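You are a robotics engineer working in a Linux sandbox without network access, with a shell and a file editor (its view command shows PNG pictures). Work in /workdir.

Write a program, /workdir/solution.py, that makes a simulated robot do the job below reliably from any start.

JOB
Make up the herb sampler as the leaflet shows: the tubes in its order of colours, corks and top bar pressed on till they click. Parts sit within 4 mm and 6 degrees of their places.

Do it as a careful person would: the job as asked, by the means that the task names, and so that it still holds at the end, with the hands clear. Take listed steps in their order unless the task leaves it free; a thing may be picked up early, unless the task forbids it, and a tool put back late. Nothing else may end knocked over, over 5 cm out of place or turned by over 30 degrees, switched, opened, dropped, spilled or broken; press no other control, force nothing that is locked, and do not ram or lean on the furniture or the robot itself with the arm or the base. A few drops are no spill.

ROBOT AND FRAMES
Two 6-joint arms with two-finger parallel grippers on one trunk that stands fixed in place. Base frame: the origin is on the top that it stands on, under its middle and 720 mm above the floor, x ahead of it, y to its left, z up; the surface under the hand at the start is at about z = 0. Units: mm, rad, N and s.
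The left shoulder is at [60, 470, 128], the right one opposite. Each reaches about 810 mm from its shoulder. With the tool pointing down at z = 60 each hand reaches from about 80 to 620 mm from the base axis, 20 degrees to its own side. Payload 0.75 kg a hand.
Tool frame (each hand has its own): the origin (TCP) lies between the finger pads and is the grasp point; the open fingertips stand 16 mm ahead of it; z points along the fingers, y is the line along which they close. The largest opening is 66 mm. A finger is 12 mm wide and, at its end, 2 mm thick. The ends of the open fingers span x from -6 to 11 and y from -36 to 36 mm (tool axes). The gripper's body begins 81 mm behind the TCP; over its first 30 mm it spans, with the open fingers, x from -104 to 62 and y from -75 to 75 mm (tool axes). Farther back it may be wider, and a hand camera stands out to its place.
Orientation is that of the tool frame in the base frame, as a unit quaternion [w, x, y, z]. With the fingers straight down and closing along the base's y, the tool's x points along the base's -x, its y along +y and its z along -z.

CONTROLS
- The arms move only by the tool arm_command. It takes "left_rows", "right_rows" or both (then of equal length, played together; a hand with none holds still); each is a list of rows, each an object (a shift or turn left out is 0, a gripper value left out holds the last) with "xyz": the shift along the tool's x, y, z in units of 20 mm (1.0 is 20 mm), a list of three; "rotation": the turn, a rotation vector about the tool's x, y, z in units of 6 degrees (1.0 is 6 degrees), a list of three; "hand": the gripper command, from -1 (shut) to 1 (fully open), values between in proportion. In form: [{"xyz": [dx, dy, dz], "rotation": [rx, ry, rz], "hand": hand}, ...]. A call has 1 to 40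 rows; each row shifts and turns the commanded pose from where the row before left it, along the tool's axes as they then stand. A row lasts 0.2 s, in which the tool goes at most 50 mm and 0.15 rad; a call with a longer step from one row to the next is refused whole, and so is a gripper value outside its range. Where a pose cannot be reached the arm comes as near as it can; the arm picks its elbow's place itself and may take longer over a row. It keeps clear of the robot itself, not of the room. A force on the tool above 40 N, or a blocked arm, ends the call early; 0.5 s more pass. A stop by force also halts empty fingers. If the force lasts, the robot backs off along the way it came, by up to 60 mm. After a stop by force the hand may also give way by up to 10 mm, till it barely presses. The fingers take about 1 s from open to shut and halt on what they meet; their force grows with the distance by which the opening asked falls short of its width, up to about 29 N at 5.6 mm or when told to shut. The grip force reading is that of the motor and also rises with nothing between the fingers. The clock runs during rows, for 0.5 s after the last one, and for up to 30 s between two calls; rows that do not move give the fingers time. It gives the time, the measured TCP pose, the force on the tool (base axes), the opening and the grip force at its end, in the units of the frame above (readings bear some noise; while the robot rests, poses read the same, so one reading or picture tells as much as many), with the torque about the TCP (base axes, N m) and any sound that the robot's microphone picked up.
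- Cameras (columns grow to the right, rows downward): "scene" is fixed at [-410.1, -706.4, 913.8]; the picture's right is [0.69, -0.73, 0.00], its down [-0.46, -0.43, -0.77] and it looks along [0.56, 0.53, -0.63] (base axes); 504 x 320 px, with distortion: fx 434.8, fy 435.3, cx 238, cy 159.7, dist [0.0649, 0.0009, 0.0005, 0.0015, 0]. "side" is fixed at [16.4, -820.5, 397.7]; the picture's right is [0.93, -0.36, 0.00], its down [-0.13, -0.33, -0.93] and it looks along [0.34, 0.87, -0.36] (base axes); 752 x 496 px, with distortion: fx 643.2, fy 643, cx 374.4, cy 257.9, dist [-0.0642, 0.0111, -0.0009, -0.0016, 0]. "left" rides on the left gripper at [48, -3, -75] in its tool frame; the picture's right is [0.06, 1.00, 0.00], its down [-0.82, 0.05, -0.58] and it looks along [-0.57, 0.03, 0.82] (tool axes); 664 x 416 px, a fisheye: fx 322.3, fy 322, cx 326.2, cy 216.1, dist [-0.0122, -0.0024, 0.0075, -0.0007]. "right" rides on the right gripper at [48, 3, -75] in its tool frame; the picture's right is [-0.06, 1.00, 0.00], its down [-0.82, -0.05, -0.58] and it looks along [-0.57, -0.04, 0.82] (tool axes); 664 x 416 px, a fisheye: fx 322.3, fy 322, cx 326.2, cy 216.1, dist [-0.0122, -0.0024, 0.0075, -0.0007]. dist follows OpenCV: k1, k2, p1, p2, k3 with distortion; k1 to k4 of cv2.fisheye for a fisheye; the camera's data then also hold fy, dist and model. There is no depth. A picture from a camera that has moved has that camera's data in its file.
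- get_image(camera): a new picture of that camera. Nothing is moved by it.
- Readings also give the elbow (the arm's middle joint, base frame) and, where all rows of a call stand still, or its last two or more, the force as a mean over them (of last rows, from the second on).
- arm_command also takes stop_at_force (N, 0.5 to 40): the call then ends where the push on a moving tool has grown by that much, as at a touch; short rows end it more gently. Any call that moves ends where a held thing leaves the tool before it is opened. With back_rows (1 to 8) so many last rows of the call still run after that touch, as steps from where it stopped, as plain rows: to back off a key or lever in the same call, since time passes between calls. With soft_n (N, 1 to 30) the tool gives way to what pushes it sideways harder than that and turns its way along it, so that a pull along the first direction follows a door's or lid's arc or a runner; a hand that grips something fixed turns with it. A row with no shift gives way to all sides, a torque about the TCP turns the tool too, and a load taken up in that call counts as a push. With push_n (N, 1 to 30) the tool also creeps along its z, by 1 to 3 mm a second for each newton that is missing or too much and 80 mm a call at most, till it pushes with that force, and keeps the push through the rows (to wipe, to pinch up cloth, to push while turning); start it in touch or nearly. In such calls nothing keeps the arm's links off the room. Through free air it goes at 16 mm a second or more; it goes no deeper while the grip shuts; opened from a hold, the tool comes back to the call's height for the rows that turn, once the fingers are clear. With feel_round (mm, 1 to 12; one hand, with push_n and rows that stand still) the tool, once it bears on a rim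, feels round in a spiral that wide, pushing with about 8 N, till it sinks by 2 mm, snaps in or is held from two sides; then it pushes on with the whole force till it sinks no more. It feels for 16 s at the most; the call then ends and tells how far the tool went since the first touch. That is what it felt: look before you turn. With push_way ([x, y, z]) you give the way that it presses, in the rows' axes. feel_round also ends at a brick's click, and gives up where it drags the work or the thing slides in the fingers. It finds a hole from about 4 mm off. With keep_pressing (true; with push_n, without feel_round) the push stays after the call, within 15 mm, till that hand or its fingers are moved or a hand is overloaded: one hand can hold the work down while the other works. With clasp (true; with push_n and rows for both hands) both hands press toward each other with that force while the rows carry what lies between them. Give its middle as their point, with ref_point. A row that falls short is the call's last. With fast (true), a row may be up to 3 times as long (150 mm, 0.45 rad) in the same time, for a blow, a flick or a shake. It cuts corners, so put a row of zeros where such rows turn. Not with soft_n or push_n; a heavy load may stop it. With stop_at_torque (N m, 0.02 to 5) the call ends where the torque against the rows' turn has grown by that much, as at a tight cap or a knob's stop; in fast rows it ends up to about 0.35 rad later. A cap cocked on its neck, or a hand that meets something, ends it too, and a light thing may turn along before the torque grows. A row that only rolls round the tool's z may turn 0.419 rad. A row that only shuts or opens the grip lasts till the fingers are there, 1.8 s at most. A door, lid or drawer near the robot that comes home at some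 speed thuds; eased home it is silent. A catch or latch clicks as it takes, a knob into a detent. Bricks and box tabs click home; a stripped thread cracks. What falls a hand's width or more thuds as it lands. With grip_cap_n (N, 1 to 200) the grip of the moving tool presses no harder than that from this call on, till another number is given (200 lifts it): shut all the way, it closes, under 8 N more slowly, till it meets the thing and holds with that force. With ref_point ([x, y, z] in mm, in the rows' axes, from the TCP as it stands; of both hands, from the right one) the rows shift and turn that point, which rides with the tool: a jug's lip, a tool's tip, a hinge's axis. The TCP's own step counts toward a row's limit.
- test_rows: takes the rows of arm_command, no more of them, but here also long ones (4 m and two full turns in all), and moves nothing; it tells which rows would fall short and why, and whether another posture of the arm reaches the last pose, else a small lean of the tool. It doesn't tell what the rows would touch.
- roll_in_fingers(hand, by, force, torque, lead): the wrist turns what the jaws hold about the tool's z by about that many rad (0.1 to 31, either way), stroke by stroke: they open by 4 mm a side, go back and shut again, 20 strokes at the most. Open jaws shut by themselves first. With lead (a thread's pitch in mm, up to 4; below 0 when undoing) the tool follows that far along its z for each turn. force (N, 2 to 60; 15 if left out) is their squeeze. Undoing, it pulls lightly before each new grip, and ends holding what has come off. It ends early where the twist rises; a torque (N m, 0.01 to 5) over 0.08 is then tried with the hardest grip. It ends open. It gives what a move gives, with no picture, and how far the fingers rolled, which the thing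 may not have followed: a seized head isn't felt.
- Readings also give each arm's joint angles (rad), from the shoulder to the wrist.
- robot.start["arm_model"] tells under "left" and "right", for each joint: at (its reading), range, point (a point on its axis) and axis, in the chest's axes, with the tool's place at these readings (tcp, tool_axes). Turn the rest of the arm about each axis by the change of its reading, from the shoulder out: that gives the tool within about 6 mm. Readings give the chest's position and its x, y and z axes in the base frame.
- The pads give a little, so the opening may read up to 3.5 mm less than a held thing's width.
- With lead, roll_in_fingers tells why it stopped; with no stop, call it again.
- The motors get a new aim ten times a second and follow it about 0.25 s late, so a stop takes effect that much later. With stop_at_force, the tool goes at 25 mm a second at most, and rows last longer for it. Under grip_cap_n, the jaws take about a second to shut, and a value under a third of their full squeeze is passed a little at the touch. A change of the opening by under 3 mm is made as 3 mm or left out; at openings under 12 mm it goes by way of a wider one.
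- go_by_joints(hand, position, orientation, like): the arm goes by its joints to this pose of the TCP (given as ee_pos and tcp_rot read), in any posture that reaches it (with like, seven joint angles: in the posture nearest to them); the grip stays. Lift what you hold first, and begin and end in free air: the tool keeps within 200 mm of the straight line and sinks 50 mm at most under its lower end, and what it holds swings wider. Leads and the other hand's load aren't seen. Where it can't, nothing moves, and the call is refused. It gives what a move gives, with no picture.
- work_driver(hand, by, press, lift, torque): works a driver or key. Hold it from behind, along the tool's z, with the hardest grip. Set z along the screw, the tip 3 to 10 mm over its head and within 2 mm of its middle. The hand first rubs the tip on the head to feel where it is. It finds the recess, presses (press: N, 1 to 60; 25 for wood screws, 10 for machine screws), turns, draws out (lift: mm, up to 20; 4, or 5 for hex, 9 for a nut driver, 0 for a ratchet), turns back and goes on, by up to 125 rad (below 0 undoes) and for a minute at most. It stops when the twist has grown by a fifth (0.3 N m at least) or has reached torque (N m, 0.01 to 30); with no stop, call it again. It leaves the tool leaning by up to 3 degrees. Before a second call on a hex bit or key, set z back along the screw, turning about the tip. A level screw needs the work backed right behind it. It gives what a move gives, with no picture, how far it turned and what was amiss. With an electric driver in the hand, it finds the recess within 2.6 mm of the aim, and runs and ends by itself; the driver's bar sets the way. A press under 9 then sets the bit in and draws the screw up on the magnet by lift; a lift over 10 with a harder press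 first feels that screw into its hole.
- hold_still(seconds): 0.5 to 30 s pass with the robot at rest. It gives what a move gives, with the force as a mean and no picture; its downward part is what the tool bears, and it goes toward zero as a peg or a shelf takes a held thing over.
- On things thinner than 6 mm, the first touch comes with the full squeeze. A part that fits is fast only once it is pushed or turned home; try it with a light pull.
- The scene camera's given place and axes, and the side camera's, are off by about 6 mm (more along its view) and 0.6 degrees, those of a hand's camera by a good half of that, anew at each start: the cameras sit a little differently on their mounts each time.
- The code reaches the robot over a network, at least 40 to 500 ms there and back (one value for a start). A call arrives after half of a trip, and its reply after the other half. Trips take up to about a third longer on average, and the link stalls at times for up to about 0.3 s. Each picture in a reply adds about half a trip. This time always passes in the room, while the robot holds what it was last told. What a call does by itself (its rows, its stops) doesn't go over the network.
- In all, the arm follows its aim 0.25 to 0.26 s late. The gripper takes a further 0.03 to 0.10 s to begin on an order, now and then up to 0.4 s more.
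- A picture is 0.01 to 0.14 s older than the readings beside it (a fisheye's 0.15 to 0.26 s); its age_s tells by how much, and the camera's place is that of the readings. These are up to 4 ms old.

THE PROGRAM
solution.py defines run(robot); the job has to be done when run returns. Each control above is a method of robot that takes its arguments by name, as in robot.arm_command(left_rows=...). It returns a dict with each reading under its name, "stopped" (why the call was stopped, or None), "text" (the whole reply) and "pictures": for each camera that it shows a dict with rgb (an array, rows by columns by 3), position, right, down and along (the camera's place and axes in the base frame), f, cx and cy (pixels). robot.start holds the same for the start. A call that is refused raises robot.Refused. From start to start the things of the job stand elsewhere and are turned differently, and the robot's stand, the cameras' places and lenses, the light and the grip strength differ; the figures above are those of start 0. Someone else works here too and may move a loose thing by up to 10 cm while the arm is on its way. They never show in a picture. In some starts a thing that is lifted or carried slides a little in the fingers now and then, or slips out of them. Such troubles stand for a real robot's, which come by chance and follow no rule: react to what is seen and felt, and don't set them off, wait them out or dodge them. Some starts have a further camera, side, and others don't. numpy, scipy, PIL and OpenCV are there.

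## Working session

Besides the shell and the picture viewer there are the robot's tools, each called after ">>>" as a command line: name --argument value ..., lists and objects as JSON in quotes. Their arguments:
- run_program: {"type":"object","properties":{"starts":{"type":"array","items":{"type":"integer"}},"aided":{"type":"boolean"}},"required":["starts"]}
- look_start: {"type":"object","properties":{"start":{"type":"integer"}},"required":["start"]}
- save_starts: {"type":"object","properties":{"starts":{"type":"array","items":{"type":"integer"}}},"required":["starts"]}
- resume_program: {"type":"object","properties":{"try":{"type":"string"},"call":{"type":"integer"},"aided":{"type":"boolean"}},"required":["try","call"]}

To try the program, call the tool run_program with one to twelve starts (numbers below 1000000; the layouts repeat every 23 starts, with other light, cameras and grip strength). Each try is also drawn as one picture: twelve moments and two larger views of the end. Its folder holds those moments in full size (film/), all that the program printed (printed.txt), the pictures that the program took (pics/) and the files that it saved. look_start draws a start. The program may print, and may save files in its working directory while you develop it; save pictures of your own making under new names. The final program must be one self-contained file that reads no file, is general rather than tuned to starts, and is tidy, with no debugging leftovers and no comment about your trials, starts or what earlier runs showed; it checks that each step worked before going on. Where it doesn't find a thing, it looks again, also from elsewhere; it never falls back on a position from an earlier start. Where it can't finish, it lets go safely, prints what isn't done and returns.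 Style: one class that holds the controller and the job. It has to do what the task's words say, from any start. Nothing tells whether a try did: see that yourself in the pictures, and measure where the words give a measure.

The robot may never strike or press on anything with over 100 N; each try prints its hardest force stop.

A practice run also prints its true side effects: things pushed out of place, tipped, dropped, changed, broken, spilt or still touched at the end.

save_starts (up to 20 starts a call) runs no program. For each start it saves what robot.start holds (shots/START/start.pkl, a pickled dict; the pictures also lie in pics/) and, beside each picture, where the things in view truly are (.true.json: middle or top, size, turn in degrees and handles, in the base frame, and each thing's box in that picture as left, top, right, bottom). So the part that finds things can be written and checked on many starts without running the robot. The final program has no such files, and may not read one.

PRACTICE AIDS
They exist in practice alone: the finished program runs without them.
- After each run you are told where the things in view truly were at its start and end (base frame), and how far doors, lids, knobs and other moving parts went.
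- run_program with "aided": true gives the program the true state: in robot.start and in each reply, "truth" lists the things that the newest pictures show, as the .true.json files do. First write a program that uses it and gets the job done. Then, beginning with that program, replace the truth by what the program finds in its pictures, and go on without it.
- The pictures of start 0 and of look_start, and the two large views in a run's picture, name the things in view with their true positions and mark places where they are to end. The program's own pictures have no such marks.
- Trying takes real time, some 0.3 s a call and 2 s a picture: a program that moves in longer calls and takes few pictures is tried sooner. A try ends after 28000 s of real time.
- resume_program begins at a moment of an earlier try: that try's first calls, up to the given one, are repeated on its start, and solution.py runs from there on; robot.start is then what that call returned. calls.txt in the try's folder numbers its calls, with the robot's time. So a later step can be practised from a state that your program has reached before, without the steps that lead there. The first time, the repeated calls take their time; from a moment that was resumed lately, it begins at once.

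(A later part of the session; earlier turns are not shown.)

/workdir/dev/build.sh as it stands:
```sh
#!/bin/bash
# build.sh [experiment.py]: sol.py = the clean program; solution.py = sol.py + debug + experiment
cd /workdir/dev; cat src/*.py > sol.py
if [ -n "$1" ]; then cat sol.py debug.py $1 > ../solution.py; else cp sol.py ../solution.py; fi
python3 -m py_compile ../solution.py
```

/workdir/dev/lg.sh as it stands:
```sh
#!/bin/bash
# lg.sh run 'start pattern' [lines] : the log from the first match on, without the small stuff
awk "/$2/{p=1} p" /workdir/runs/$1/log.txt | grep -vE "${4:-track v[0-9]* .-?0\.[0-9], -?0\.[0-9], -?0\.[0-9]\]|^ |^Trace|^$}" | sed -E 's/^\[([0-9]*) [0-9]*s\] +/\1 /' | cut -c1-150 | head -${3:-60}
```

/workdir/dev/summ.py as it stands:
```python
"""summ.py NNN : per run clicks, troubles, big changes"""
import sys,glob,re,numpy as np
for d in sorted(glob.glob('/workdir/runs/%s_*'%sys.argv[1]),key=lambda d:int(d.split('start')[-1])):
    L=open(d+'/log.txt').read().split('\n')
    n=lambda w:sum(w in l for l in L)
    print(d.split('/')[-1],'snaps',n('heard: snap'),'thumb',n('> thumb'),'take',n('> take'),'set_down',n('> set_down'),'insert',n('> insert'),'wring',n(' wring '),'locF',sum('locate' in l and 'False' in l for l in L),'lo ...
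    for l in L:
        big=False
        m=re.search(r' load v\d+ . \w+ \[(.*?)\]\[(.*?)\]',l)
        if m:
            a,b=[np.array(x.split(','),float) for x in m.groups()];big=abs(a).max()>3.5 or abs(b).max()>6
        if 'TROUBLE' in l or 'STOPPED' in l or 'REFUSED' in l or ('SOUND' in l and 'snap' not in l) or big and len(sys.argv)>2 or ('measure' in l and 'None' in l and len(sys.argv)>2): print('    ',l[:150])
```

>>> run_program --starts '[54,56,57,58,59,60,61,62,63,64,68,73]'

```text
start 54: the program ran to its end; ended at 937 s after 514 calls; force stops 0; side effects: none; picture: runs/027_start54/film.png
truly, at the start (base frame, mm): teak tube stand middle [316.0, 81.0, 73.0], turned -81.0 degrees; moringa tube middle [399.0, 424.0, 61.0], turned -95.0 degrees; roselle tube middle [339.0, 430.0, 61.0], turned -95.0 degrees; lemongrass tube middle [388.0, 309.0, 61.0], turned -95.0 degrees; blue pea tube middle [334.0, 372.0, 61.0], turned -95.0 degrees; turmeric tube middle [329.0, 314.0, 61.0], turned -95.0 degrees; basil tube middle [394.0, 366.0, 61.0], turned -95.0 degrees; cork middle [285.0, -146.0, 18.0], turned -142.0 degrees; cork middle [308.0, -203.0, 18.0], turned 89.0 degrees; cork middle [308.0, -259.0, 18.0], turned 89.0 degrees; cork middle [352.0, -163.0, 18.0], turned -3.0 degrees; cork middle [368.0, -203.0, 18.0], turned 89.0 degrees; cork middle [378.0, -314.0, 13.0], turned 178.0 degrees; top bar middle [432.0, 81.0, 8.0], turned 84.0 degrees; filling block middle [364.0, 369.0, 13.0], turned -95.0 degrees; small parts board middle [338.0, -203.0, 3.0], turned -91.0 degrees
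truly, at the end (base frame, mm): teak tube stand middle [268.0, 117.0, 73.0], turned -80.0 degrees; moringa tube middle [251.0, 220.0, 65.0], turned -153.0 degrees; roselle tube middle [258.0, 178.0, 65.0], turned -137.0 degrees; lemongrass tube middle [264.0, 137.0, 65.0], turned -148.0 degrees; blue pea tube middle [272.0, 96.0, 65.0], turned -140.0 degrees; turmeric tube middle [279.0, 54.0, 65.0], turned -114.0 degrees; basil tube middle [286.0, 14.0, 65.0], turned -141.0 degrees; cork middle [272.0, 96.0, 121.0], turned -142.0 degrees; cork middle [264.0, 137.0, 121.0], turned 83.0 degrees; cork middle [258.0, 178.0, 121.0], turned 103.0 degrees; cork middle [279.0, 54.0, 121.0], turned -25.0 degrees; cork middle [286.0, 14.0, 121.0], turned 118.0 degrees; cork middle [251.0, 220.0, 121.0], turned -41.0 degrees; top bar middle [268.0, 117.0, 142.0], turned 100.0 degrees; filling block middle [364.0, 369.0, 13.0], turned -95.0 degrees; tea towel middle [347.0, -429.0, 15.0], its own corners [[223.0, -391.0, 1.0], [210.0, -513.0, 1.0], [485.0, -526.0, 1.0], [500.0, -384.0, 1.0]], 44% lying open

start 56: the program ran to its end; ended at 869 s after 507 calls; force stops 0; side effects: none; picture: runs/027_start56/film.png
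truly, at the start (base frame, mm): teak tube stand middle [349.0, 16.0, 73.0], turned -95.0 degrees; moringa tube middle [353.0, 378.0, 61.0], turned -90.0 degrees; roselle tube middle [293.0, 379.0, 61.0], turned -90.0 degrees; lemongrass tube middle [353.0, 262.0, 61.0], turned -90.0 degrees; blue pea tube middle [293.0, 321.0, 61.0], turned -90.0 degrees; turmeric tube middle [293.0, 263.0, 61.0], turned -90.0 degrees; basil tube middle [353.0, 320.0, 61.0], turned -90.0 degrees; cork middle [277.0, -186.0, 13.0], turned -143.0 degrees; cork middle [311.0, -260.0, 18.0], turned 16.0 degrees; cork middle [336.0, -344.0, 18.0], turned 174.0 degrees; cork middle [368.0, -215.0, 18.0], turned 95.0 degrees; cork middle [389.0, -257.0, 18.0], turned 72.0 degrees; cork middle [271.0, -319.0, 12.0], turned 17.0 degrees; top bar middle [441.0, 144.0, 8.0], turned -92.0 degrees; small parts board middle [343.0, -273.0, 3.0], turned -85.0 degrees; filling block middle [323.0, 320.0, 13.0], turned -90.0 degrees
truly, at the end (base frame, mm): teak tube stand middle [349.0, 16.0, 73.0], turned -95.0 degrees; moringa tube middle [359.0, 120.0, 65.0], turned -151.0 degrees; roselle tube middle [355.0, 78.0, 65.0], turned -134.0 degrees; lemongrass tube middle [350.0, 37.0, 65.0], turned -105.0 degrees; blue pea tube middle [347.0, -5.0, 65.0], turned -138.0 degrees; turmeric tube middle [343.0, -47.0, 65.0], turned -98.0 degrees; basil tube middle [339.0, -88.0, 65.0], turned -128.0 degrees; cork middle [359.0, 120.0, 121.0], turned -109.0 degrees; cork middle [339.0, -88.0, 121.0], turned 29.0 degrees; cork middle [355.0, 78.0, 121.0], turned -81.0 degrees; cork middle [347.0, -5.0, 121.0], turned 65.0 degrees; cork middle [343.0, -47.0, 121.0], turned 95.0 degrees; cork middle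 [350.0, 37.0, 121.0], turned 40.0 degrees; top bar middle [349.0, 16.0, 142.0], turned -95.0 degrees; filling block middle [324.0, 320.0, 13.0], turned -90.0 degrees; tea towel middle [347.0, -479.0, 15.0], its own corners [[223.0, -441.0, 1.0], [210.0, -563.0, 1.0], [485.0, -576.0, 1.0], [499.0, -434.0, 1.0]], 44% lying open

start 57: the program ran to its end; ended at 862 s after 490 calls; force stops 0; side effects: none; picture: runs/027_start57/film.png
truly, at the start (base frame, mm): teak tube stand middle [273.0, 106.0, 73.0], turned 100.0 degrees; moringa tube middle [350.0, 465.0, 61.0], turned -89.0 degrees; roselle tube middle [290.0, 464.0, 61.0], turned -89.0 degrees; lemongrass tube middle [352.0, 349.0, 61.0], turned -89.0 degrees; blue pea tube middle [291.0, 406.0, 61.0], turned -89.0 degrees; turmeric tube middle [292.0, 348.0, 61.0], turned -89.0 degrees; basil tube middle [351.0, 407.0, 61.0], turned -89.0 degrees; cork middle [308.0, -144.0, 18.0], turned 90.0 degrees; cork middle [308.0, -200.0, 18.0], turned 90.0 degrees; cork middle [311.0, -297.0, 13.0], turned -17.0 degrees; cork middle [368.0, -144.0, 18.0], turned 90.0 degrees; cork middle [364.0, -209.0, 18.0], turned 135.0 degrees; cork middle [368.0, -256.0, 18.0], turned 90.0 degrees; top bar middle [449.0, -5.0, 8.0], turned 76.0 degrees; small parts board middle [338.0, -200.0, 3.0], turned -90.0 degrees; filling block middle [321.0, 407.0, 13.0], turned -89.0 degrees
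truly, at the end (base frame, mm): teak tube stand middle [273.0, 106.0, 73.0], turned 100.0 degrees; moringa tube middle [292.0, 3.0, 65.0], turned -153.0 degrees; roselle tube middle [285.0, 44.0, 65.0], turned -152.0 degrees; lemongrass tube middle [277.0, 85.0, 65.0], turned -116.0 degrees; blue pea tube middle [269.0, 127.0, 65.0], turned -138.0 degrees; turmeric tube middle [261.0, 168.0, 65.0], turned -112.0 degrees; basil tube middle [254.0, 209.0, 65.0], turned -141.0 degrees; cork middle [277.0, 85.0, 121.0], turned 107.0 degrees; cork middle [292.0, 3.0, 121.0], turned 113.0 degrees; cork middle [254.0, 209.0, 121.0], turned -9.0 degrees; cork middle [285.0, 44.0, 121.0], turned 129.0 degrees; cork middle [269.0, 127.0, 121.0], turned 134.0 degrees; cork middle [261.0, 168.0, 121.0], turned 135.0 degrees; top bar middle [273.0, 106.0, 142.0], turned 100.0 degrees; filling block middle [321.0, 407.0, 13.0], turned -89.0 degrees; tea towel middle [347.0, -429.0, 15.0], its own corners [[223.0, -391.0, 1.0], [210.0, -513.0, 1.0], [485.0, -526.0, 1.0], [500.0, -384.0, 1.0]], 44% lying open

start 58: the program ran to its end; ended at 927 s after 516 calls; force stops 0; side effects: none; picture: runs/027_start58/film.png
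truly, at the start (base frame, mm): teak tube stand middle [306.0, 23.0, 73.0], turned 100.0 degrees; moringa tube middle [389.0, 408.0, 61.0], turned -82.0 degrees; roselle tube middle [329.0, 399.0, 61.0], turned -82.0 degrees; lemongrass tube middle [405.0, 293.0, 61.0], turned -82.0 degrees; blue pea tube middle [338.0, 342.0, 61.0], turned -82.0 degrees; turmeric tube middle [346.0, 285.0, 61.0], turned -82.0 degrees; basil tube middle [397.0, 350.0, 61.0], turned -82.0 degrees; cork middle [266.0, -176.0, 13.0], turned 93.0 degrees; cork middle [320.0, -259.0, 18.0], turned 172.0 degrees; cork middle [308.0, -306.0, 18.0], turned 90.0 degrees; cork middle [380.0, -173.0, 18.0], turned -12.0 degrees; cork middle [368.0, -250.0, 18.0], turned 90.0 degrees; cork middle [366.0, -350.0, 14.0], turned 0.0 degrees; top bar middle [456.0, -126.0, 8.0], turned -79.0 degrees; small parts board middle [338.0, -250.0, 3.0], turned -90.0 degrees; filling block middle [367.0, 346.0, 13.0], turned -82.0 degrees
truly, at the end (base frame, mm): teak tube stand middle [306.0, 22.0, 73.0], turned 100.0 degrees; moringa tube middle [325.0, -80.0, 65.0], turned -136.0 degrees; roselle tube middle [317.0, -40.0, 65.0], turned -132.0 degrees; lemongrass tube middle [309.0, 2.0, 65.0], turned -105.0 degrees; blue pea tube middle [302.0, 44.0, 65.0], turned -121.0 degrees; turmeric tube middle [294.0, 85.0, 65.0], turned -114.0 degrees; basil tube middle [288.0, 125.0, 65.0], turned -142.0 degrees; cork middle [294.0, 85.0, 121.0], turned 150.0 degrees; cork middle [325.0, -80.0, 121.0], turned -157.0 degrees; cork middle [302.0, 44.0, 121.0], turned 128.0 degrees; cork middle [309.0, 2.0, 121.0], turned -30.0 degrees; cork middle [317.0, -40.0, 121.0], turned 109.0 degrees; cork middle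 [288.0, 125.0, 121.0], turned 107.0 degrees; top bar middle [306.0, 22.0, 142.0], turned -80.0 degrees; filling block middle [368.0, 346.0, 13.0], turned -82.0 degrees; tea towel middle [347.0, -479.0, 15.0], its own corners [[223.0, -441.0, 1.0], [210.0, -563.0, 1.0], [485.0, -576.0, 1.0], [499.0, -434.0, 1.0]], 44% lying open

start 59: the program ran to its end; ended at 1019 s after 501 calls; force stops 0; side effects: none; picture: runs/027_start59/film.png
truly, at the start (base frame, mm): teak tube stand middle [330.0, -3.0, 73.0], turned -89.0 degrees; moringa tube middle [403.0, 326.0, 61.0], turned -89.0 degrees; roselle tube middle [343.0, 326.0, 61.0], turned -89.0 degrees; lemongrass tube middle [404.0, 210.0, 61.0], turned -89.0 degrees; blue pea tube middle [344.0, 268.0, 61.0], turned -89.0 degrees; turmeric tube middle [344.0, 210.0, 61.0], turned -89.0 degrees; basil tube middle [404.0, 268.0, 61.0], turned -89.0 degrees; cork middle [322.0, -231.0, 18.0], turned -138.0 degrees; cork middle [269.0, -343.0, 12.0], turned -176.0 degrees; cork middle [319.0, -399.0, 13.0], turned -156.0 degrees; cork middle [368.0, -244.0, 18.0], turned 90.0 degrees; cork middle [368.0, -300.0, 18.0], turned 90.0 degrees; cork middle [368.0, -356.0, 18.0], turned 90.0 degrees; top bar middle [446.0, -15.0, 8.0], turned -96.0 degrees; small parts board middle [338.0, -300.0, 3.0], turned -90.0 degrees; filling block middle [374.0, 268.0, 13.0], turned -89.0 degrees
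truly, at the end (base frame, mm): teak tube stand middle [330.0, -3.0, 73.0], turned -89.0 degrees; moringa tube middle [330.0, 102.0, 65.0], turned -141.0 degrees; roselle tube middle [330.0, 60.0, 65.0], turned -122.0 degrees; lemongrass tube middle [330.0, 18.0, 65.0], turned -109.0 degrees; blue pea tube middle [331.0, -24.0, 65.0], turned -127.0 degrees; turmeric tube middle [331.0, -66.0, 65.0], turned -91.0 degrees; basil tube middle [332.0, -108.0, 65.0], turned -133.0 degrees; cork middle [331.0, -24.0, 121.0], turned -121.0 degrees; cork middle [330.0, 18.0, 121.0], turned -142.0 degrees; cork middle [330.0, 102.0, 121.0], turned 29.0 degrees; cork middle [331.0, -66.0, 121.0], turned 114.0 degrees; cork middle [332.0, -108.0, 121.0], turned 122.0 degrees; cork middle [330.0, 60.0, 121.0], turned 130.0 degrees; top bar middle [330.0, -3.0, 142.0], turned -89.0 degrees; small parts board middle [338.0, -300.0, 3.0], turned -90.0 degrees; filling block middle [374.0, 268.0, 13.0], turned -89.0 degrees

start 60: the program ran to its end; ended at 878 s after 462 calls; force stops 0; side effects: none; picture: runs/027_start60/film.png
truly, at the start (base frame, mm): teak tube stand middle [340.0, 37.0, 73.0], turned -92.0 degrees; moringa tube middle [361.0, 402.0, 61.0], turned -88.0 degrees; roselle tube middle [301.0, 399.0, 61.0], turned -88.0 degrees; lemongrass tube middle [366.0, 286.0, 61.0], turned -88.0 degrees; blue pea tube middle [303.0, 341.0, 61.0], turned -88.0 degrees; turmeric tube middle [306.0, 283.0, 61.0], turned -88.0 degrees; basil tube middle [363.0, 344.0, 61.0], turned -88.0 degrees; cork middle [296.0, -216.0, 18.0], turned 98.0 degrees; cork middle [293.0, -284.0, 18.0], turned -24.0 degrees; cork middle [312.0, -326.0, 18.0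], turned 98.0 degrees; cork middle [355.0, -207.0, 18.0], turned 98.0 degrees; cork middle [383.0, -254.0, 18.0], turned 12.0 degrees; cork middle [371.0, -318.0, 18.0], turned 98.0 degrees; top bar middle [444.0, 98.0, 8.0], turned -83.0 degrees; filling block middle [333.0, 343.0, 13.0], turned -88.0 degrees; small parts board middle [333.0, -267.0, 3.0], turned -82.0 degrees
truly, at the end (base frame, mm): teak tube stand middle [340.0, 37.0, 73.0], turned -92.0 degrees; moringa tube middle [344.0, 142.0, 65.0], turned -152.0 degrees; roselle tube middle [342.0, 100.0, 65.0], turned -134.0 degrees; lemongrass tube middle [341.0, 58.0, 65.0], turned -117.0 degrees; blue pea tube middle [339.0, 16.0, 65.0], turned -137.0 degrees; turmeric tube middle [339.0, -26.0, 65.0], turned -97.0 degrees; basil tube middle [337.0, -68.0, 65.0], turned -127.0 degrees; cork middle [339.0, -26.0, 121.0], turned 109.0 degrees; cork middle [341.0, 58.0, 121.0], turned -49.0 degrees; cork middle [344.0, 142.0, 121.0], turned 110.0 degrees; cork middle [339.0, 16.0, 121.0], turned 131.0 degrees; cork middle [337.0, -68.0, 121.0], turned 36.0 degrees; cork middle [342.0, 100.0, 121.0], turned 144.0 degrees; top bar middle [340.0, 37.0, 142.0], turned -92.0 degrees; filling block middle [333.0, 343.0, 13.0], turned -88.0 degrees; tea towel middle [347.0, -479.0, 15.0], its own corners [[223.0, -441.0, 1.0], [210.0, -563.0, 1.0], [485.0, -576.0, 1.0], [499.0, -434.0, 1.0]], 44% lying open

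start 61: the program ran to its end; ended at 908 s after 515 calls; force stops 0; side effects: none; picture: runs/027_start61/film.png
truly, at the start (base frame, mm): teak tube stand middle [324.0, 59.0, 73.0], turned -85.0 degrees; moringa tube middle [368.0, 406.0, 61.0], turned -74.0 degrees; roselle tube middle [310.0, 390.0, 61.0], turned -74.0 degrees; lemongrass tube middle [400.0, 295.0, 61.0], turned -74.0 degrees; blue pea tube middle [326.0, 334.0, 61.0], turned -74.0 degrees; turmeric tube middle [342.0, 278.0, 61.0], turned -74.0 degrees; basil tube middle [384.0, 351.0, 61.0], turned -74.0 degrees; cork middle [290.0, -137.0, 13.0], turned 167.0 degrees; cork middle [291.0, -240.0, 18.0], turned 83.0 degrees; cork middle [315.0, -341.0, 12.0], turned -175.0 degrees; cork middle [341.0, -169.0, 18.0], turned -165.0 degrees; cork middle [351.0, -247.0, 18.0], turned 83.0 degrees; cork middle [385.0, -302.0, 13.0], turned 107.0 degrees; top bar middle [444.0, 55.0, 8.0], turned -86.0 degrees; small parts board middle [321.0, -244.0, 3.0], turned -97.0 degrees; filling block middle [355.0, 342.0, 13.0], turned -74.0 degrees
truly, at the end (base frame, mm): teak tube stand middle [324.0, 59.0, 73.0], turned -85.0 degrees; moringa tube middle [314.0, 163.0, 65.0], turned -147.0 degrees; roselle tube middle [318.0, 122.0, 65.0], turned -112.0 degrees; lemongrass tube middle [322.0, 80.0, 65.0], turned -102.0 degrees; blue pea tube middle [326.0, 38.0, 65.0], turned -118.0 degrees; turmeric tube middle [330.0, -4.0, 65.0], turned -95.0 degrees; basil tube middle [334.0, -46.0, 65.0], turned -108.0 degrees; cork middle [318.0, 122.0, 121.0], turned 180.0 degrees; cork middle [330.0, -4.0, 121.0], turned 107.0 degrees; cork middle [322.0, 80.0, 121.0],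 turned -61.0 degrees; cork middle [326.0, 38.0, 121.0], turned -146.0 degrees; cork middle [334.0, -46.0, 121.0], turned 111.0 degrees; cork middle [314.0, 163.0, 121.0], turned -118.0 degrees; top bar middle [324.0, 59.0, 142.0], turned -85.0 degrees; filling block middle [355.0, 342.0, 13.0], turned -74.0 degrees; tea towel middle [347.0, -479.0, 15.0], its own corners [[223.0, -441.0, 1.0], [210.0, -563.0, 1.0], [485.0, -576.0, 1.0], [500.0, -434.0, 1.0]], 44% lying open

start 62: the program ran to its end; ended at 835 s after 513 calls; force stops 0; side effects: none; picture: runs/027_start62/film.png
truly, at the start (base frame, mm): teak tube stand middle [286.0, -22.0, 73.0], turned -65.0 degrees; moringa tube middle [389.0, 319.0, 61.0], turned -105.0 degrees; roselle tube middle [331.0, 334.0, 61.0], turned -105.0 degrees; lemongrass tube middle [359.0, 207.0, 61.0], turned -105.0 degrees; blue pea tube middle [316.0, 278.0, 61.0], turned -105.0 degrees; turmeric tube middle [301.0, 222.0, 61.0], turned -105.0 degrees; basil tube middle [374.0, 263.0, 61.0], turned -105.0 degrees; cork middle [303.0, -214.0, 12.0], turned 95.0 degrees; cork middle [288.0, -317.0, 14.0], turned -105.0 degrees; cork middle [352.0, -351.0, 18.0], turned 168.0 degrees; cork middle [407.0, -247.0, 18.0], turned 83.0 degrees; cork middle [401.0, -302.0, 18.0], turned 83.0 degrees; cork middle [377.0, -391.0, 12.0], turned -91.0 degrees; top bar middle [439.0, 5.0, 8.0], turned -94.0 degrees; small parts board middle [371.0, -299.0, 3.0], turned -97.0 degrees; filling block middle [345.0, 270.0, 13.0], turned -105.0 degrees
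truly, at the end (base frame, mm): teak tube stand middle [286.0, -22.0, 73.0], turned -65.0 degrees; moringa tube middle [241.0, 73.0, 65.0], turned -145.0 degrees; roselle tube middle [258.0, 36.0, 65.0], turned -143.0 degrees; lemongrass tube middle [277.0, -2.0, 65.0], turned -115.0 degrees; blue pea tube middle [295.0, -41.0, 65.0], turned -133.0 degrees; turmeric tube middle [313.0, -79.0, 65.0], turned -154.0 degrees; basil tube middle [331.0, -116.0, 65.0], turned -166.0 degrees; cork middle [295.0, -41.0, 121.0], turned 109.0 degrees; cork middle [241.0, 73.0, 121.0], turned 54.0 degrees; cork middle [277.0, -2.0, 121.0], turned -113.0 degrees; cork middle [313.0, -79.0, 121.0], turned 121.0 degrees; cork middle [331.0, -116.0, 121.0], turned 142.0 degrees; cork middle [258.0, 36.0, 121.0], turned 40.0 degrees; top bar middle [286.0, -22.0, 142.0], turned -65.0 degrees; filling block middle [344.0, 271.0, 13.0], turned -105.0 degrees; small parts board middle [371.0, -299.0, 3.0], turned -97.0 degrees

start 63: the program ran to its end; ended at 1096 s after 580 calls; force stops 0; side effects: none; picture: runs/027_start63/film.png
truly, at the start (base frame, mm): teak tube stand middle [352.0, 26.0, 73.0], turned -102.0 degrees; moringa tube middle [354.0, 403.0, 61.0], turned -63.0 degrees; roselle tube middle [300.0, 376.0, 61.0], turned -63.0 degrees; lemongrass tube middle [406.0, 300.0, 61.0], turned -63.0 degrees; blue pea tube middle [327.0, 324.0, 61.0], turned -63.0 degrees; turmeric tube middle [353.0, 273.0, 61.0], turned -63.0 degrees; basil tube middle [380.0, 352.0, 61.0], turned -63.0 degrees; cork middle [308.0, -194.0, 18.0], turned 90.0 degrees; cork middle [320.0, -256.0, 18.0], turned 141.0 degrees; cork middle [298.0, -356.0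, 13.0], turned 2.0 degrees; cork middle [377.0, -145.0, 13.0], turned -18.0 degrees; cork middle [413.0, -225.0, 14.0], turned -78.0 degrees; cork middle [368.0, -306.0, 18.0], turned 90.0 degrees; top bar middle [463.0, -135.0, 8.0], turned -87.0 degrees; small parts board middle [338.0, -250.0, 3.0], turned -90.0 degrees; filling block middle [353.0, 338.0, 13.0], turned -63.0 degrees
truly, at the end (base frame, mm): teak tube stand middle [352.0, 26.0, 73.0], turned -102.0 degrees; moringa tube middle [374.0, 129.0, 65.0], turned -136.0 degrees; roselle tube middle [365.0, 87.0, 65.0], turned -113.0 degrees; lemongrass tube middle [356.0, 46.0, 65.0], turned -91.0 degrees; blue pea tube middle [348.0, 5.0, 65.0], turned -121.0 degrees; turmeric tube middle [339.0, -35.0, 65.0], turned -85.0 degrees; basil tube middle [330.0, -77.0, 65.0], turned -129.0 degrees; cork middle [348.0, 5.0, 121.0], turned 106.0 degrees; cork middle [339.0, -35.0, 121.0], turned 165.0 degrees; cork middle [374.0, 129.0, 121.0], turned -30.0 degrees; cork middle [356.0, 46.0, 121.0], turned 37.0 degrees; cork middle [365.0, 87.0, 121.0], turned -80.0 degrees; cork middle [330.0, -77.0, 121.0], turned 125.0 degrees; top bar middle [352.0, 26.0, 142.0], turned -102.0 degrees; filling block middle [353.0, 338.0, 13.0], turned -63.0 degrees; tea towel middle [347.0, -479.0, 15.0], its own corners [[223.0, -441.0, 1.0], [210.0, -563.0, 1.0], [485.0, -576.0, 1.0], [500.0, -434.0, 1.0]], 44% lying open

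start 64: the program ran to its end; ended at 988 s after 519 calls; force stops 0; side effects: none; picture: runs/027_start64/film.png
truly, at the start (base frame, mm): teak tube stand middle [283.0, 67.0, 73.0], turned -104.0 degrees; moringa tube middle [378.0, 391.0, 61.0], turned -94.0 degrees; roselle tube middle [318.0, 396.0, 61.0], turned -94.0 degrees; lemongrass tube middle [370.0, 276.0, 61.0], turned -94.0 degrees; blue pea tube middle [314.0, 338.0, 61.0], turned -94.0 degrees; turmeric tube middle [310.0, 280.0, 61.0], turned -94.0 degrees; basil tube middle [374.0, 334.0, 61.0], turned -94.0 degrees; cork middle [294.0, -207.0, 18.0], turned 23.0 degrees; cork middle [310.0, -255.0, 18.0], turned 87.0 degrees; cork middle [255.0, -318.0, 13.0], turned -89.0 degrees; cork middle [372.0, -202.0, 18.0], turned 87.0 degrees; cork middle [386.0, -244.0, 18.0], turned 5.0 degrees; cork middle [410.0, -353.0, 13.0], turned -131.0 degrees; top bar middle [443.0, 13.0, 8.0], turned -88.0 degrees; small parts board middle [340.0, -256.0, 3.0], turned -93.0 degrees; filling block middle [344.0, 336.0, 13.0], turned -94.0 degrees
truly, at the end (base frame, mm): teak tube stand middle [283.0, 67.0, 73.0], turned -104.0 degrees; moringa tube middle [308.0, 169.0, 65.0], turned -169.0 degrees; roselle tube middle [297.0, 128.0, 65.0], turned -152.0 degrees; lemongrass tube middle [288.0, 87.0, 65.0], turned -121.0 degrees; blue pea tube middle [278.0, 46.0, 65.0], turned -141.0 degrees; turmeric tube middle [268.0, 6.0, 65.0], turned -116.0 degrees; basil tube middle [257.0, -35.0, 65.0], turned -146.0 degrees; cork middle [268.0, 6.0, 121.0], turned 19.0 degrees; cork middle [288.0, 87.0, 121.0], turned 92.0 degrees; cork middle [297.0, 128.0, 121.0], turned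 -40.0 degrees; cork middle [278.0, 46.0, 121.0], turned 63.0 degrees; cork middle [257.0, -35.0, 121.0], turned 33.0 degrees; cork middle [308.0, 169.0, 121.0], turned 114.0 degrees; top bar middle [283.0, 67.0, 142.0], turned -104.0 degrees; filling block middle [343.0, 336.0, 13.0], turned -94.0 degrees; tea towel middle [347.0, -479.0, 15.0], its own corners [[223.0, -441.0, 1.0], [210.0, -563.0, 1.0], [485.0, -576.0, 1.0], [499.0, -434.0, 1.0]], 44% lying open

start 68: the program ran to its end; ended at 902 s after 559 calls; force stops 0; side effects: none; picture: runs/027_start68/film.png
truly, at the start (base frame, mm): teak tube stand middle [335.0, -33.0, 73.0], turned -93.0 degrees; moringa tube middle [386.0, 327.0, 61.0], turned -105.0 degrees; roselle tube middle [328.0, 343.0, 61.0], turned -105.0 degrees; lemongrass tube middle [357.0, 215.0, 61.0], turned -105.0 degrees; blue pea tube middle [314.0, 287.0, 61.0], turned -105.0 degrees; turmeric tube middle [299.0, 231.0, 61.0], turned -105.0 degrees; basil tube middle [371.0, 271.0, 61.0], turned -105.0 degrees; cork middle [264.0, -238.0, 13.0], turned 90.0 degrees; cork middle [308.0, -300.0, 18.0], turned 90.0 degrees; cork middle [308.0, -356.0, 18.0], turned 90.0 degrees; cork middle [410.0, -219.0, 13.0], turned -63.0 degrees; cork middle [368.0, -300.0, 18.0], turned 90.0 degrees; cork middle [403.0, -385.0, 12.0], turned -89.0 degrees; top bar middle [422.0, -6.0, 8.0], turned -88.0 degrees; small parts board middle [338.0, -300.0, 3.0], turned -90.0 degrees; filling block middle [342.0, 279.0, 13.0], turned -105.0 degrees
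truly, at the end (base frame, mm): teak tube stand middle [335.0, -33.0, 73.0], turned -93.0 degrees; moringa tube middle [341.0, 72.0, 65.0], turned -161.0 degrees; roselle tube middle [338.0, 30.0, 65.0], turned -143.0 degrees; lemongrass tube middle [336.0, -12.0, 65.0], turned -158.0 degrees; blue pea tube middle [333.0, -53.0, 65.0], turned -149.0 degrees; turmeric tube middle [332.0, -95.0, 65.0], turned -162.0 degrees; basil tube middle [330.0, -137.0, 65.0], turned -76.0 degrees; cork middle [341.0, 72.0, 121.0], turned -148.0 degrees; cork middle [332.0, -95.0, 121.0], turned 111.0 degrees; cork middle [330.0, -137.0, 121.0], turned 121.0 degrees; cork middle [338.0, 30.0, 121.0], turned 36.0 degrees; cork middle [333.0, -53.0, 121.0], turned 117.0 degrees; cork middle [336.0, -12.0, 121.0], turned -107.0 degrees; top bar middle [335.0, -33.0, 142.0], turned -93.0 degrees; small parts board middle [338.0, -300.0, 3.0], turned -90.0 degrees; filling block middle [341.0, 280.0, 13.0], turned -105.0 degrees

start 73: the program ran to its end; ended at 922 s after 495 calls; force stops 1, the hardest at 40 N; side effects: none; picture: runs/027_start73/film.png
truly, at the start (base frame, mm): teak tube stand middle [273.0, 48.0, 73.0], turned 57.0 degrees; moringa tube middle [405.0, 373.0, 61.0], turned -110.0 degrees; roselle tube middle [348.0, 394.0, 61.0], turned -110.0 degrees; lemongrass tube middle [365.0, 264.0, 61.0], turned -110.0 degrees; blue pea tube middle [328.0, 340.0, 61.0], turned -110.0 degrees; turmeric tube middle [309.0, 285.0, 61.0], turned -110.0 degrees; basil tube middle [385.0, 319.0, 61.0], turned -110.0 degrees; cork middle [335.0, -158.0, 18.0], turned 69.0 degrees; cork middle [320.0, -227.0, 18.0], turned 173.0 degrees;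 cork middle [291.0, -264.0, 18.0], turned 76.0 degrees; cork middle [387.0, -157.0, 18.0], turned 65.0 degrees; cork middle [417.0, -214.0, 13.0], turned 75.0 degrees; cork middle [349.0, -279.0, 18.0], turned 76.0 degrees; top bar middle [472.0, -7.0, 8.0], turned -90.0 degrees; small parts board middle [334.0, -217.0, 3.0], turned -104.0 degrees; filling block middle [357.0, 329.0, 13.0], turned -110.0 degrees
truly, at the end (base frame, mm): teak tube stand middle [273.0, 47.0, 73.0], turned 57.0 degrees; moringa tube middle [216.0, -41.0, 65.0], turned 172.0 degrees; roselle tube middle [239.0, -6.0, 65.0], turned 172.0 degrees; lemongrass tube middle [262.0, 30.0, 65.0], turned 176.0 degrees; blue pea tube middle [285.0, 65.0, 65.0], turned -178.0 degrees; turmeric tube middle [308.0, 100.0, 65.0], turned -167.0 degrees; basil tube middle [330.0, 135.0, 65.0], turned 171.0 degrees; cork middle [239.0, -6.0, 121.0], turned 93.0 degrees; cork middle [216.0, -41.0, 121.0], turned -157.0 degrees; cork middle [285.0, 65.0, 121.0], turned 104.0 degrees; cork middle [262.0, 30.0, 121.0], turned 93.0 degrees; cork middle [330.0, 135.0, 121.0], turned 64.0 degrees; cork middle [308.0, 100.0, 121.0], turned 174.0 degrees; top bar middle [273.0, 47.0, 142.0], turned -123.0 degrees; filling block middle [355.0, 330.0, 13.0], turned -111.0 degrees; tea towel middle [347.0, -479.0, 15.0], its own corners [[223.0, -441.0, 1.0], [210.0, -563.0, 1.0], [485.0, -576.0, 1.0], [500.0, -434.0, 1.0]], 44% lying open
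```

```bash
cd /workdir/dev; python3 summ.py 027 | cut -c1-420
```

```text
027_start54 snaps 7 thumb 7 take 16 set_down 3 insert 13 wring 5 locF 0 loadF 0 trackNone 51 [514 936s] CHE
027_start56 snaps 7 thumb 7 take 14 set_down 1 insert 13 wring 7 locF 0 loadF 3 trackNone 0 [507 869s] CHE
027_start57 snaps 7 thumb 7 take 16 set_down 2 insert 13 wring 5 locF 1 loadF 0 trackNone 0 [490 862s] CHE
     [344 588s] TROUBLE in take cork([367.2, -260.6, 15.1] t0) plan(R [34, 10, 0] c0) : the cork is not where it was
027_start58 snaps 7 thumb 7 take 16 set_down 3 insert 13 wring 8 locF 0 loadF 0 trackNone 0 [516 927s] CHE
027_start59 snaps 7 thumb 7 take 14 set_down 1 insert 13 wring 8 locF 0 loadF 0 trackNone 0 [501 1019s] CH
027_start60 snaps 7 thumb 7 take 15 set_down 2 insert 13 wring 7 locF 0 loadF 0 trackNone 0 [462 878s] CHE
027_start61 snaps 7 thumb 7 take 16 set_down 3 insert 13 wring 10 locF 0 loadF 0 trackNone 0 [515 908s] CHE
027_start62 snaps 7 thumb 7 take 16 set_down 1 insert 14 wring 4 locF 1 loadF 0 trackNone 2 [513 835s] CHE
     [142 232s] TROUBLE in insert L [-105.0, 0.0, 10.0] : the stand is not where it was
     [223 370s] TROUBLE in take cork([301.4, -214.0, 9.1] t0) plan(R [17, 18, 0] c6) : the cork is not where it was
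     [461 753s] STOPPED arm_command stopped in row 6 (left hand): the held thing left the tool; the commanded pose is now the measured one
     [461 753s] TROUBLE in take top bar([437.6, 2.0, 7.8] t0) plan(L [266, 18, 0] c2) : the top bar has slipped out of the fingers
027_start63 snaps 7 thumb 7 take 20 set_down 6 insert 13 wring 11 locF 1 loadF 0 trackNone 0 [580 1096s] CH
     [385 684s] TROUBLE in take cork([403.9, -231.4, 20.6] t92) plan(R [-62, -42, 0] c29) : the cork is not where it was
027_start64 snaps 7 thumb 7 take 17 set_down 4 insert 13 wring 6 locF 0 loadF 0 trackNone 0 [519 988s] CHE
027_start68 snaps 7 thumb 7 take 15 set_down 2 insert 13 wring 10 locF 0 loadF 0 trackNone 0 [559 902s] CHE
027_start73 snaps 7 thumb 8 take 14 set_down 1 insert 13 wring 2 locF 0 loadF 0 trackNone 0 [495 922s] CHE
     [472 884s] STOPPED arm_command stopped in row 4 (right hand): the force on the tool passed its limit at 40 N (the readings are from after the stop); t
     [472 884s] TROUBLE in thumb top bar 0 : stopped in row 4 (right hand): the force on the tool passed its limit at 40 N (the readings are from after the
```

```bash
cd /workdir/dev; grep -vE "track v" ../runs/027_start54/log.txt | head -24 | cut -c1-150; grep -E "track v" ../runs/027_start54/log.txt | awk '{print $4, $5}' | uniq -c | head -30 | tr '\n' ';'; echo; ./lg.sh 027_start73 '> put top bar' 70 'XXX' | tail -42
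```

```text
[0 0s] CHECKPOINT 000 0
[0 0s] > recover 
[2 2s] > survey_stand 
[6 10s]     find_stand v6 -> fit(207 0.96)
[6 10s] CHECKPOINT 006 6
[6 10s] > calibrate L
[18 28s]     calibrate_mount [v9 v12 v15 v18] -> True
[18 28s]     find_stand v9 -> fit(262 0.95)
[18 28s]     calibrate_mount [v9 v12 v15 v18] -> True
[18 28s]     find_stand v12 -> fit(256 0.93)
[18 28s]     calibrate_mount [v9 v12 v15 v18] -> True
[18 28s]     find_stand v15 -> fit(250 0.95)
[18 28s]     calibrate_mount [v9 v12 v15 v18] -> True
[18 28s]     find_stand v18 -> fit(207 0.97)
[21 36s]     calibrate_mount [v9 v12 v15 v18 v21] -> True
[21 36s]     find_stand v9 -> fit(263 0.95)
[21 36s]     calibrate_mount [v9 v12 v15 v18 v21] -> True
[21 36s]     find_stand v12 -> fit(256 0.93)
[21 36s]     calibrate_mount [v9 v12 v15 v18 v21] -> True
[21 36s]     find_stand v15 -> fit(250 0.95)
[21 36s]     calibrate_mount [v9 v12 v15 v18 v21] -> True
[21 36s]     find_stand v18 -> fit(206 0.96)
[21 36s]     calibrate_mount [v9 v12 v15 v18 v21] -> True
[21 36s]     find_stand v21 -> fit(234 0.98)
      1 v6 [3.9,;      1 v6 [-65.3,;      1 v9 [0.6,;      1 v9 [0.8,;      1 v12 [-0.8,;      1 v15 [-0.1,;      1 v18 None;      1 v12 [-1.7,;      1 v12 [-2.0,;      1 v15 [-0.2,;      1 v18 None;      1 v9 [-0.1,;      1 v15 [0.2,;      1 v15 [0.5,;      1 v18 None;      1 v9 [0.1,;      1 v12 [-0.7,;      1 v18 [-3.2,;      1 v18 [-2.2,;      1 v9 None;      1 v12 None;      1 v15 None;      1 v9 [0.7,;      1 v9 [0.8,;      1 v12 [-0.8,;      1 v15 [-0.0,;      1 v18 None;      1 v21 None;      1 v12 [-1.7,;      1 v12 [-2.0,;
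455 ease [0.5, 0.3, -6.0, -0.0] -> [0.3, -0.0, -2.2, -0.3]
457 opening 42.20 42.1 0.1
458 > inspect top bar
460 track v460 [0.0, -0.0, 0.0][0.0, -0.0, 0.0] fit(26 0.76)
460 measure v460 top bar [0.2, 0.2, 0.2][0.3, -0.5, 0.1]
460 > thumb top bar 0
464 track v464 [-0.0, -0.0, -0.0][0.0, -0.0, -0.0] fit(23 1.00)
465 ease [-0.2, -0.7, -5.2, 0.1] -> [0.2, 0.1, 0.5, 0.2]
466 ease [0.2, 0.1, -8.5, 0.2] -> [0.2, -0.1, -3.2, 0.3]
466 touch [-0.0, 0.3, 152.2] lean 17
467 pressed [-0.1, -0.0, -0.3] [14.3, -0.2, 16.9]
468 pressed [-0.4, -0.1, -0.4] [15.5, -1.7, 19.8]
469 pressed [-0.5, -0.1, -0.5] [7.2, -0.2, 17.0]
470 pressed [-0.4, -0.2, -0.4] [17.3, 0.6, 24.1]
471 pressed [-0.8, -0.2, -0.4] [8.7, -0.0, 19.8]
472 STOPPED arm_command stopped in row 4 (right hand): the force on the tool passed its limit at 40 N (the readings are from after the stop); the comm
472 TROUBLE in thumb top bar 0 : stopped in row 4 (right hand): the force on the tool passed its limit at 40 N (the readings are from after the stop);
472 > recover 
474 > put top bar
474 > inspect top bar
476 track v476 [-0.0, 0.1, -0.0][-0.0, 0.0, -0.0] fit(21 1.00)
476 measure v476 top bar [0.4, -0.3, 1.3][0.2, 0.0, -0.1]
476 > thumb top bar 0.27
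479 track v479 [0.0, -0.0, 0.0][0.0, 0.0, 0.0] fit(23 0.96)
480 ease [-2.4, 1.7, -9.6, 0.9] -> [0.6, 1.1, -5.6, 0.2]
481 ease [0.6, 1.1, -5.6, 0.2] -> [0.8, 1.1, 4.2, -0.3]
482 ease [0.8, 1.1, 4.2, -0.3] -> [1.0, 0.1, -2.9, -0.4]
483 ease [1.0, 0.1, -2.9, -0.4] -> [0.6, -0.1, -3.2, -0.4]
484 ease [0.6, -0.1, -3.2, -0.4] -> [-0.1, -0.4, -2.2, 0.0]
485 ease [-0.1, -0.4, -2.2, 0.0] -> [-0.1, 0.1, 1.0, 0.2]
486 ease [-0.1, 0.1, -8.0, 0.2] -> [-0.8, -0.6, -3.2, 0.2]
486 touch [1.0, -0.4, 152.4] lean 17
487 pressed [-0.4, -0.0, -0.1] [5.3, 0.5, 7.5]
488 pressed [-1.5, -0.2, -0.7] [5.5, 0.5, 13.0]
489 pressed [-1.4, -0.2, -0.8] [8.8, -0.8, 18.3]
490 pressed [-1.5, -0.1, -0.9] [-0.1, -0.0, 15.6]
491 pressed [-1.4, -0.2, -1.0] [11.2, 0.6, 25.2]
492 SOUND heard: snap
492 pressed [-1.1, 0.0, -1.7] [6.8, -0.9, 23.4]
493 pressed [5.5, 0.5, 9.6] [1.3, 0.7, -3.2]
494 CHECKPOINT 494 494
495 CHECKPOINT end 495
```

```bash
cd /workdir/dev; cat e25.py; grep -h -B3 "left the tool" ../runs/02[1267]_*/log.txt | grep -E "STOPPED|opening" | cut -c1-140; python3 - <<'E'
import pickle,glob,numpy as np
for f in sorted(glob.glob('/workdir/runs/0[12][0-9]_*/log.pkl')):
    if '/025_' in f or '/024_' in f: continue
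    try: t=open(f.replace('log.pkl','log.txt')).read()
    except: continue
    if 'left the tool' not in t: continue
    L=pickle.load(open(f,'rb'))['calls']
    for i,c in enumerate(L):
        if isinstance(c[2],dict) and 'left the tool' in str(c[2].get('stopped')):
            a='left' if 'left_rows' in c[1] else 'right'
            print(f[14:28],i,L[i-1][2][a+'_ee_pos'],c[2][a+'_ee_pos'],len(c[1][a+'_rows']),round(c[2]['time_s']-L[i-1][2]['time_s'],1),c[2]['stopped'][:20])
E
```

```text
def run(robot):
    H = Dropper(robot)
    rng = np.random.default_rng(int(abs(robot.start["left_ee_pos"][0]) * 10))
    H.drops = {("tube", int(rng.integers(1, 7))): rng.uniform(0, 0.9), ("cork", int(rng.integers(1, 7))): rng.uniform(0, 0.9)}
    if rng.random() < 0.5: H.drops["top bar", 1] = rng.uniform(0, 0.4)
    guarded(H, H.run)
    H.checkpoint("end")
[101 189s]     opening 0 24.0 33.2
[102 191s] STOPPED arm_command stopped in row 6 (left hand): the held thing left the tool; the commanded pose is now the measured one
[460 751s]     opening 0 29.0 33.2
[461 753s] STOPPED arm_command stopped in row 6 (left hand): the held thing left the tool; the commanded pose is now the measured one
012_start3/log 295 [337.9, -112.8, 133.9] [329.7, -130.9, 111.6] 4 1.6 stopped in row 4 (ri
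012_start9/log 199 [329.4, 32.8, 133.0] [330.8, 18.0, 122.8] 4 2.2 stopped in row 4 (ri
022_start6/log 101 [360.7, 373.0, 118.4] [361.3, 373.6, 151.3] 8 2.2 stopped in row 6 (le
027_start62/lo 460 [439.2, 6.1, 24.1] [439.6, 6.9, 56.2] 8 2.1 stopped in row 6 (le
```

```bash
cd /workdir/dev; sed -i 's/rng.uniform(0, 0.9)/rng.uniform(0, 0.9) ** 2/g' e25.py; ./build.sh e25.py; cp -r src src_028
```

```text
(no output)
```

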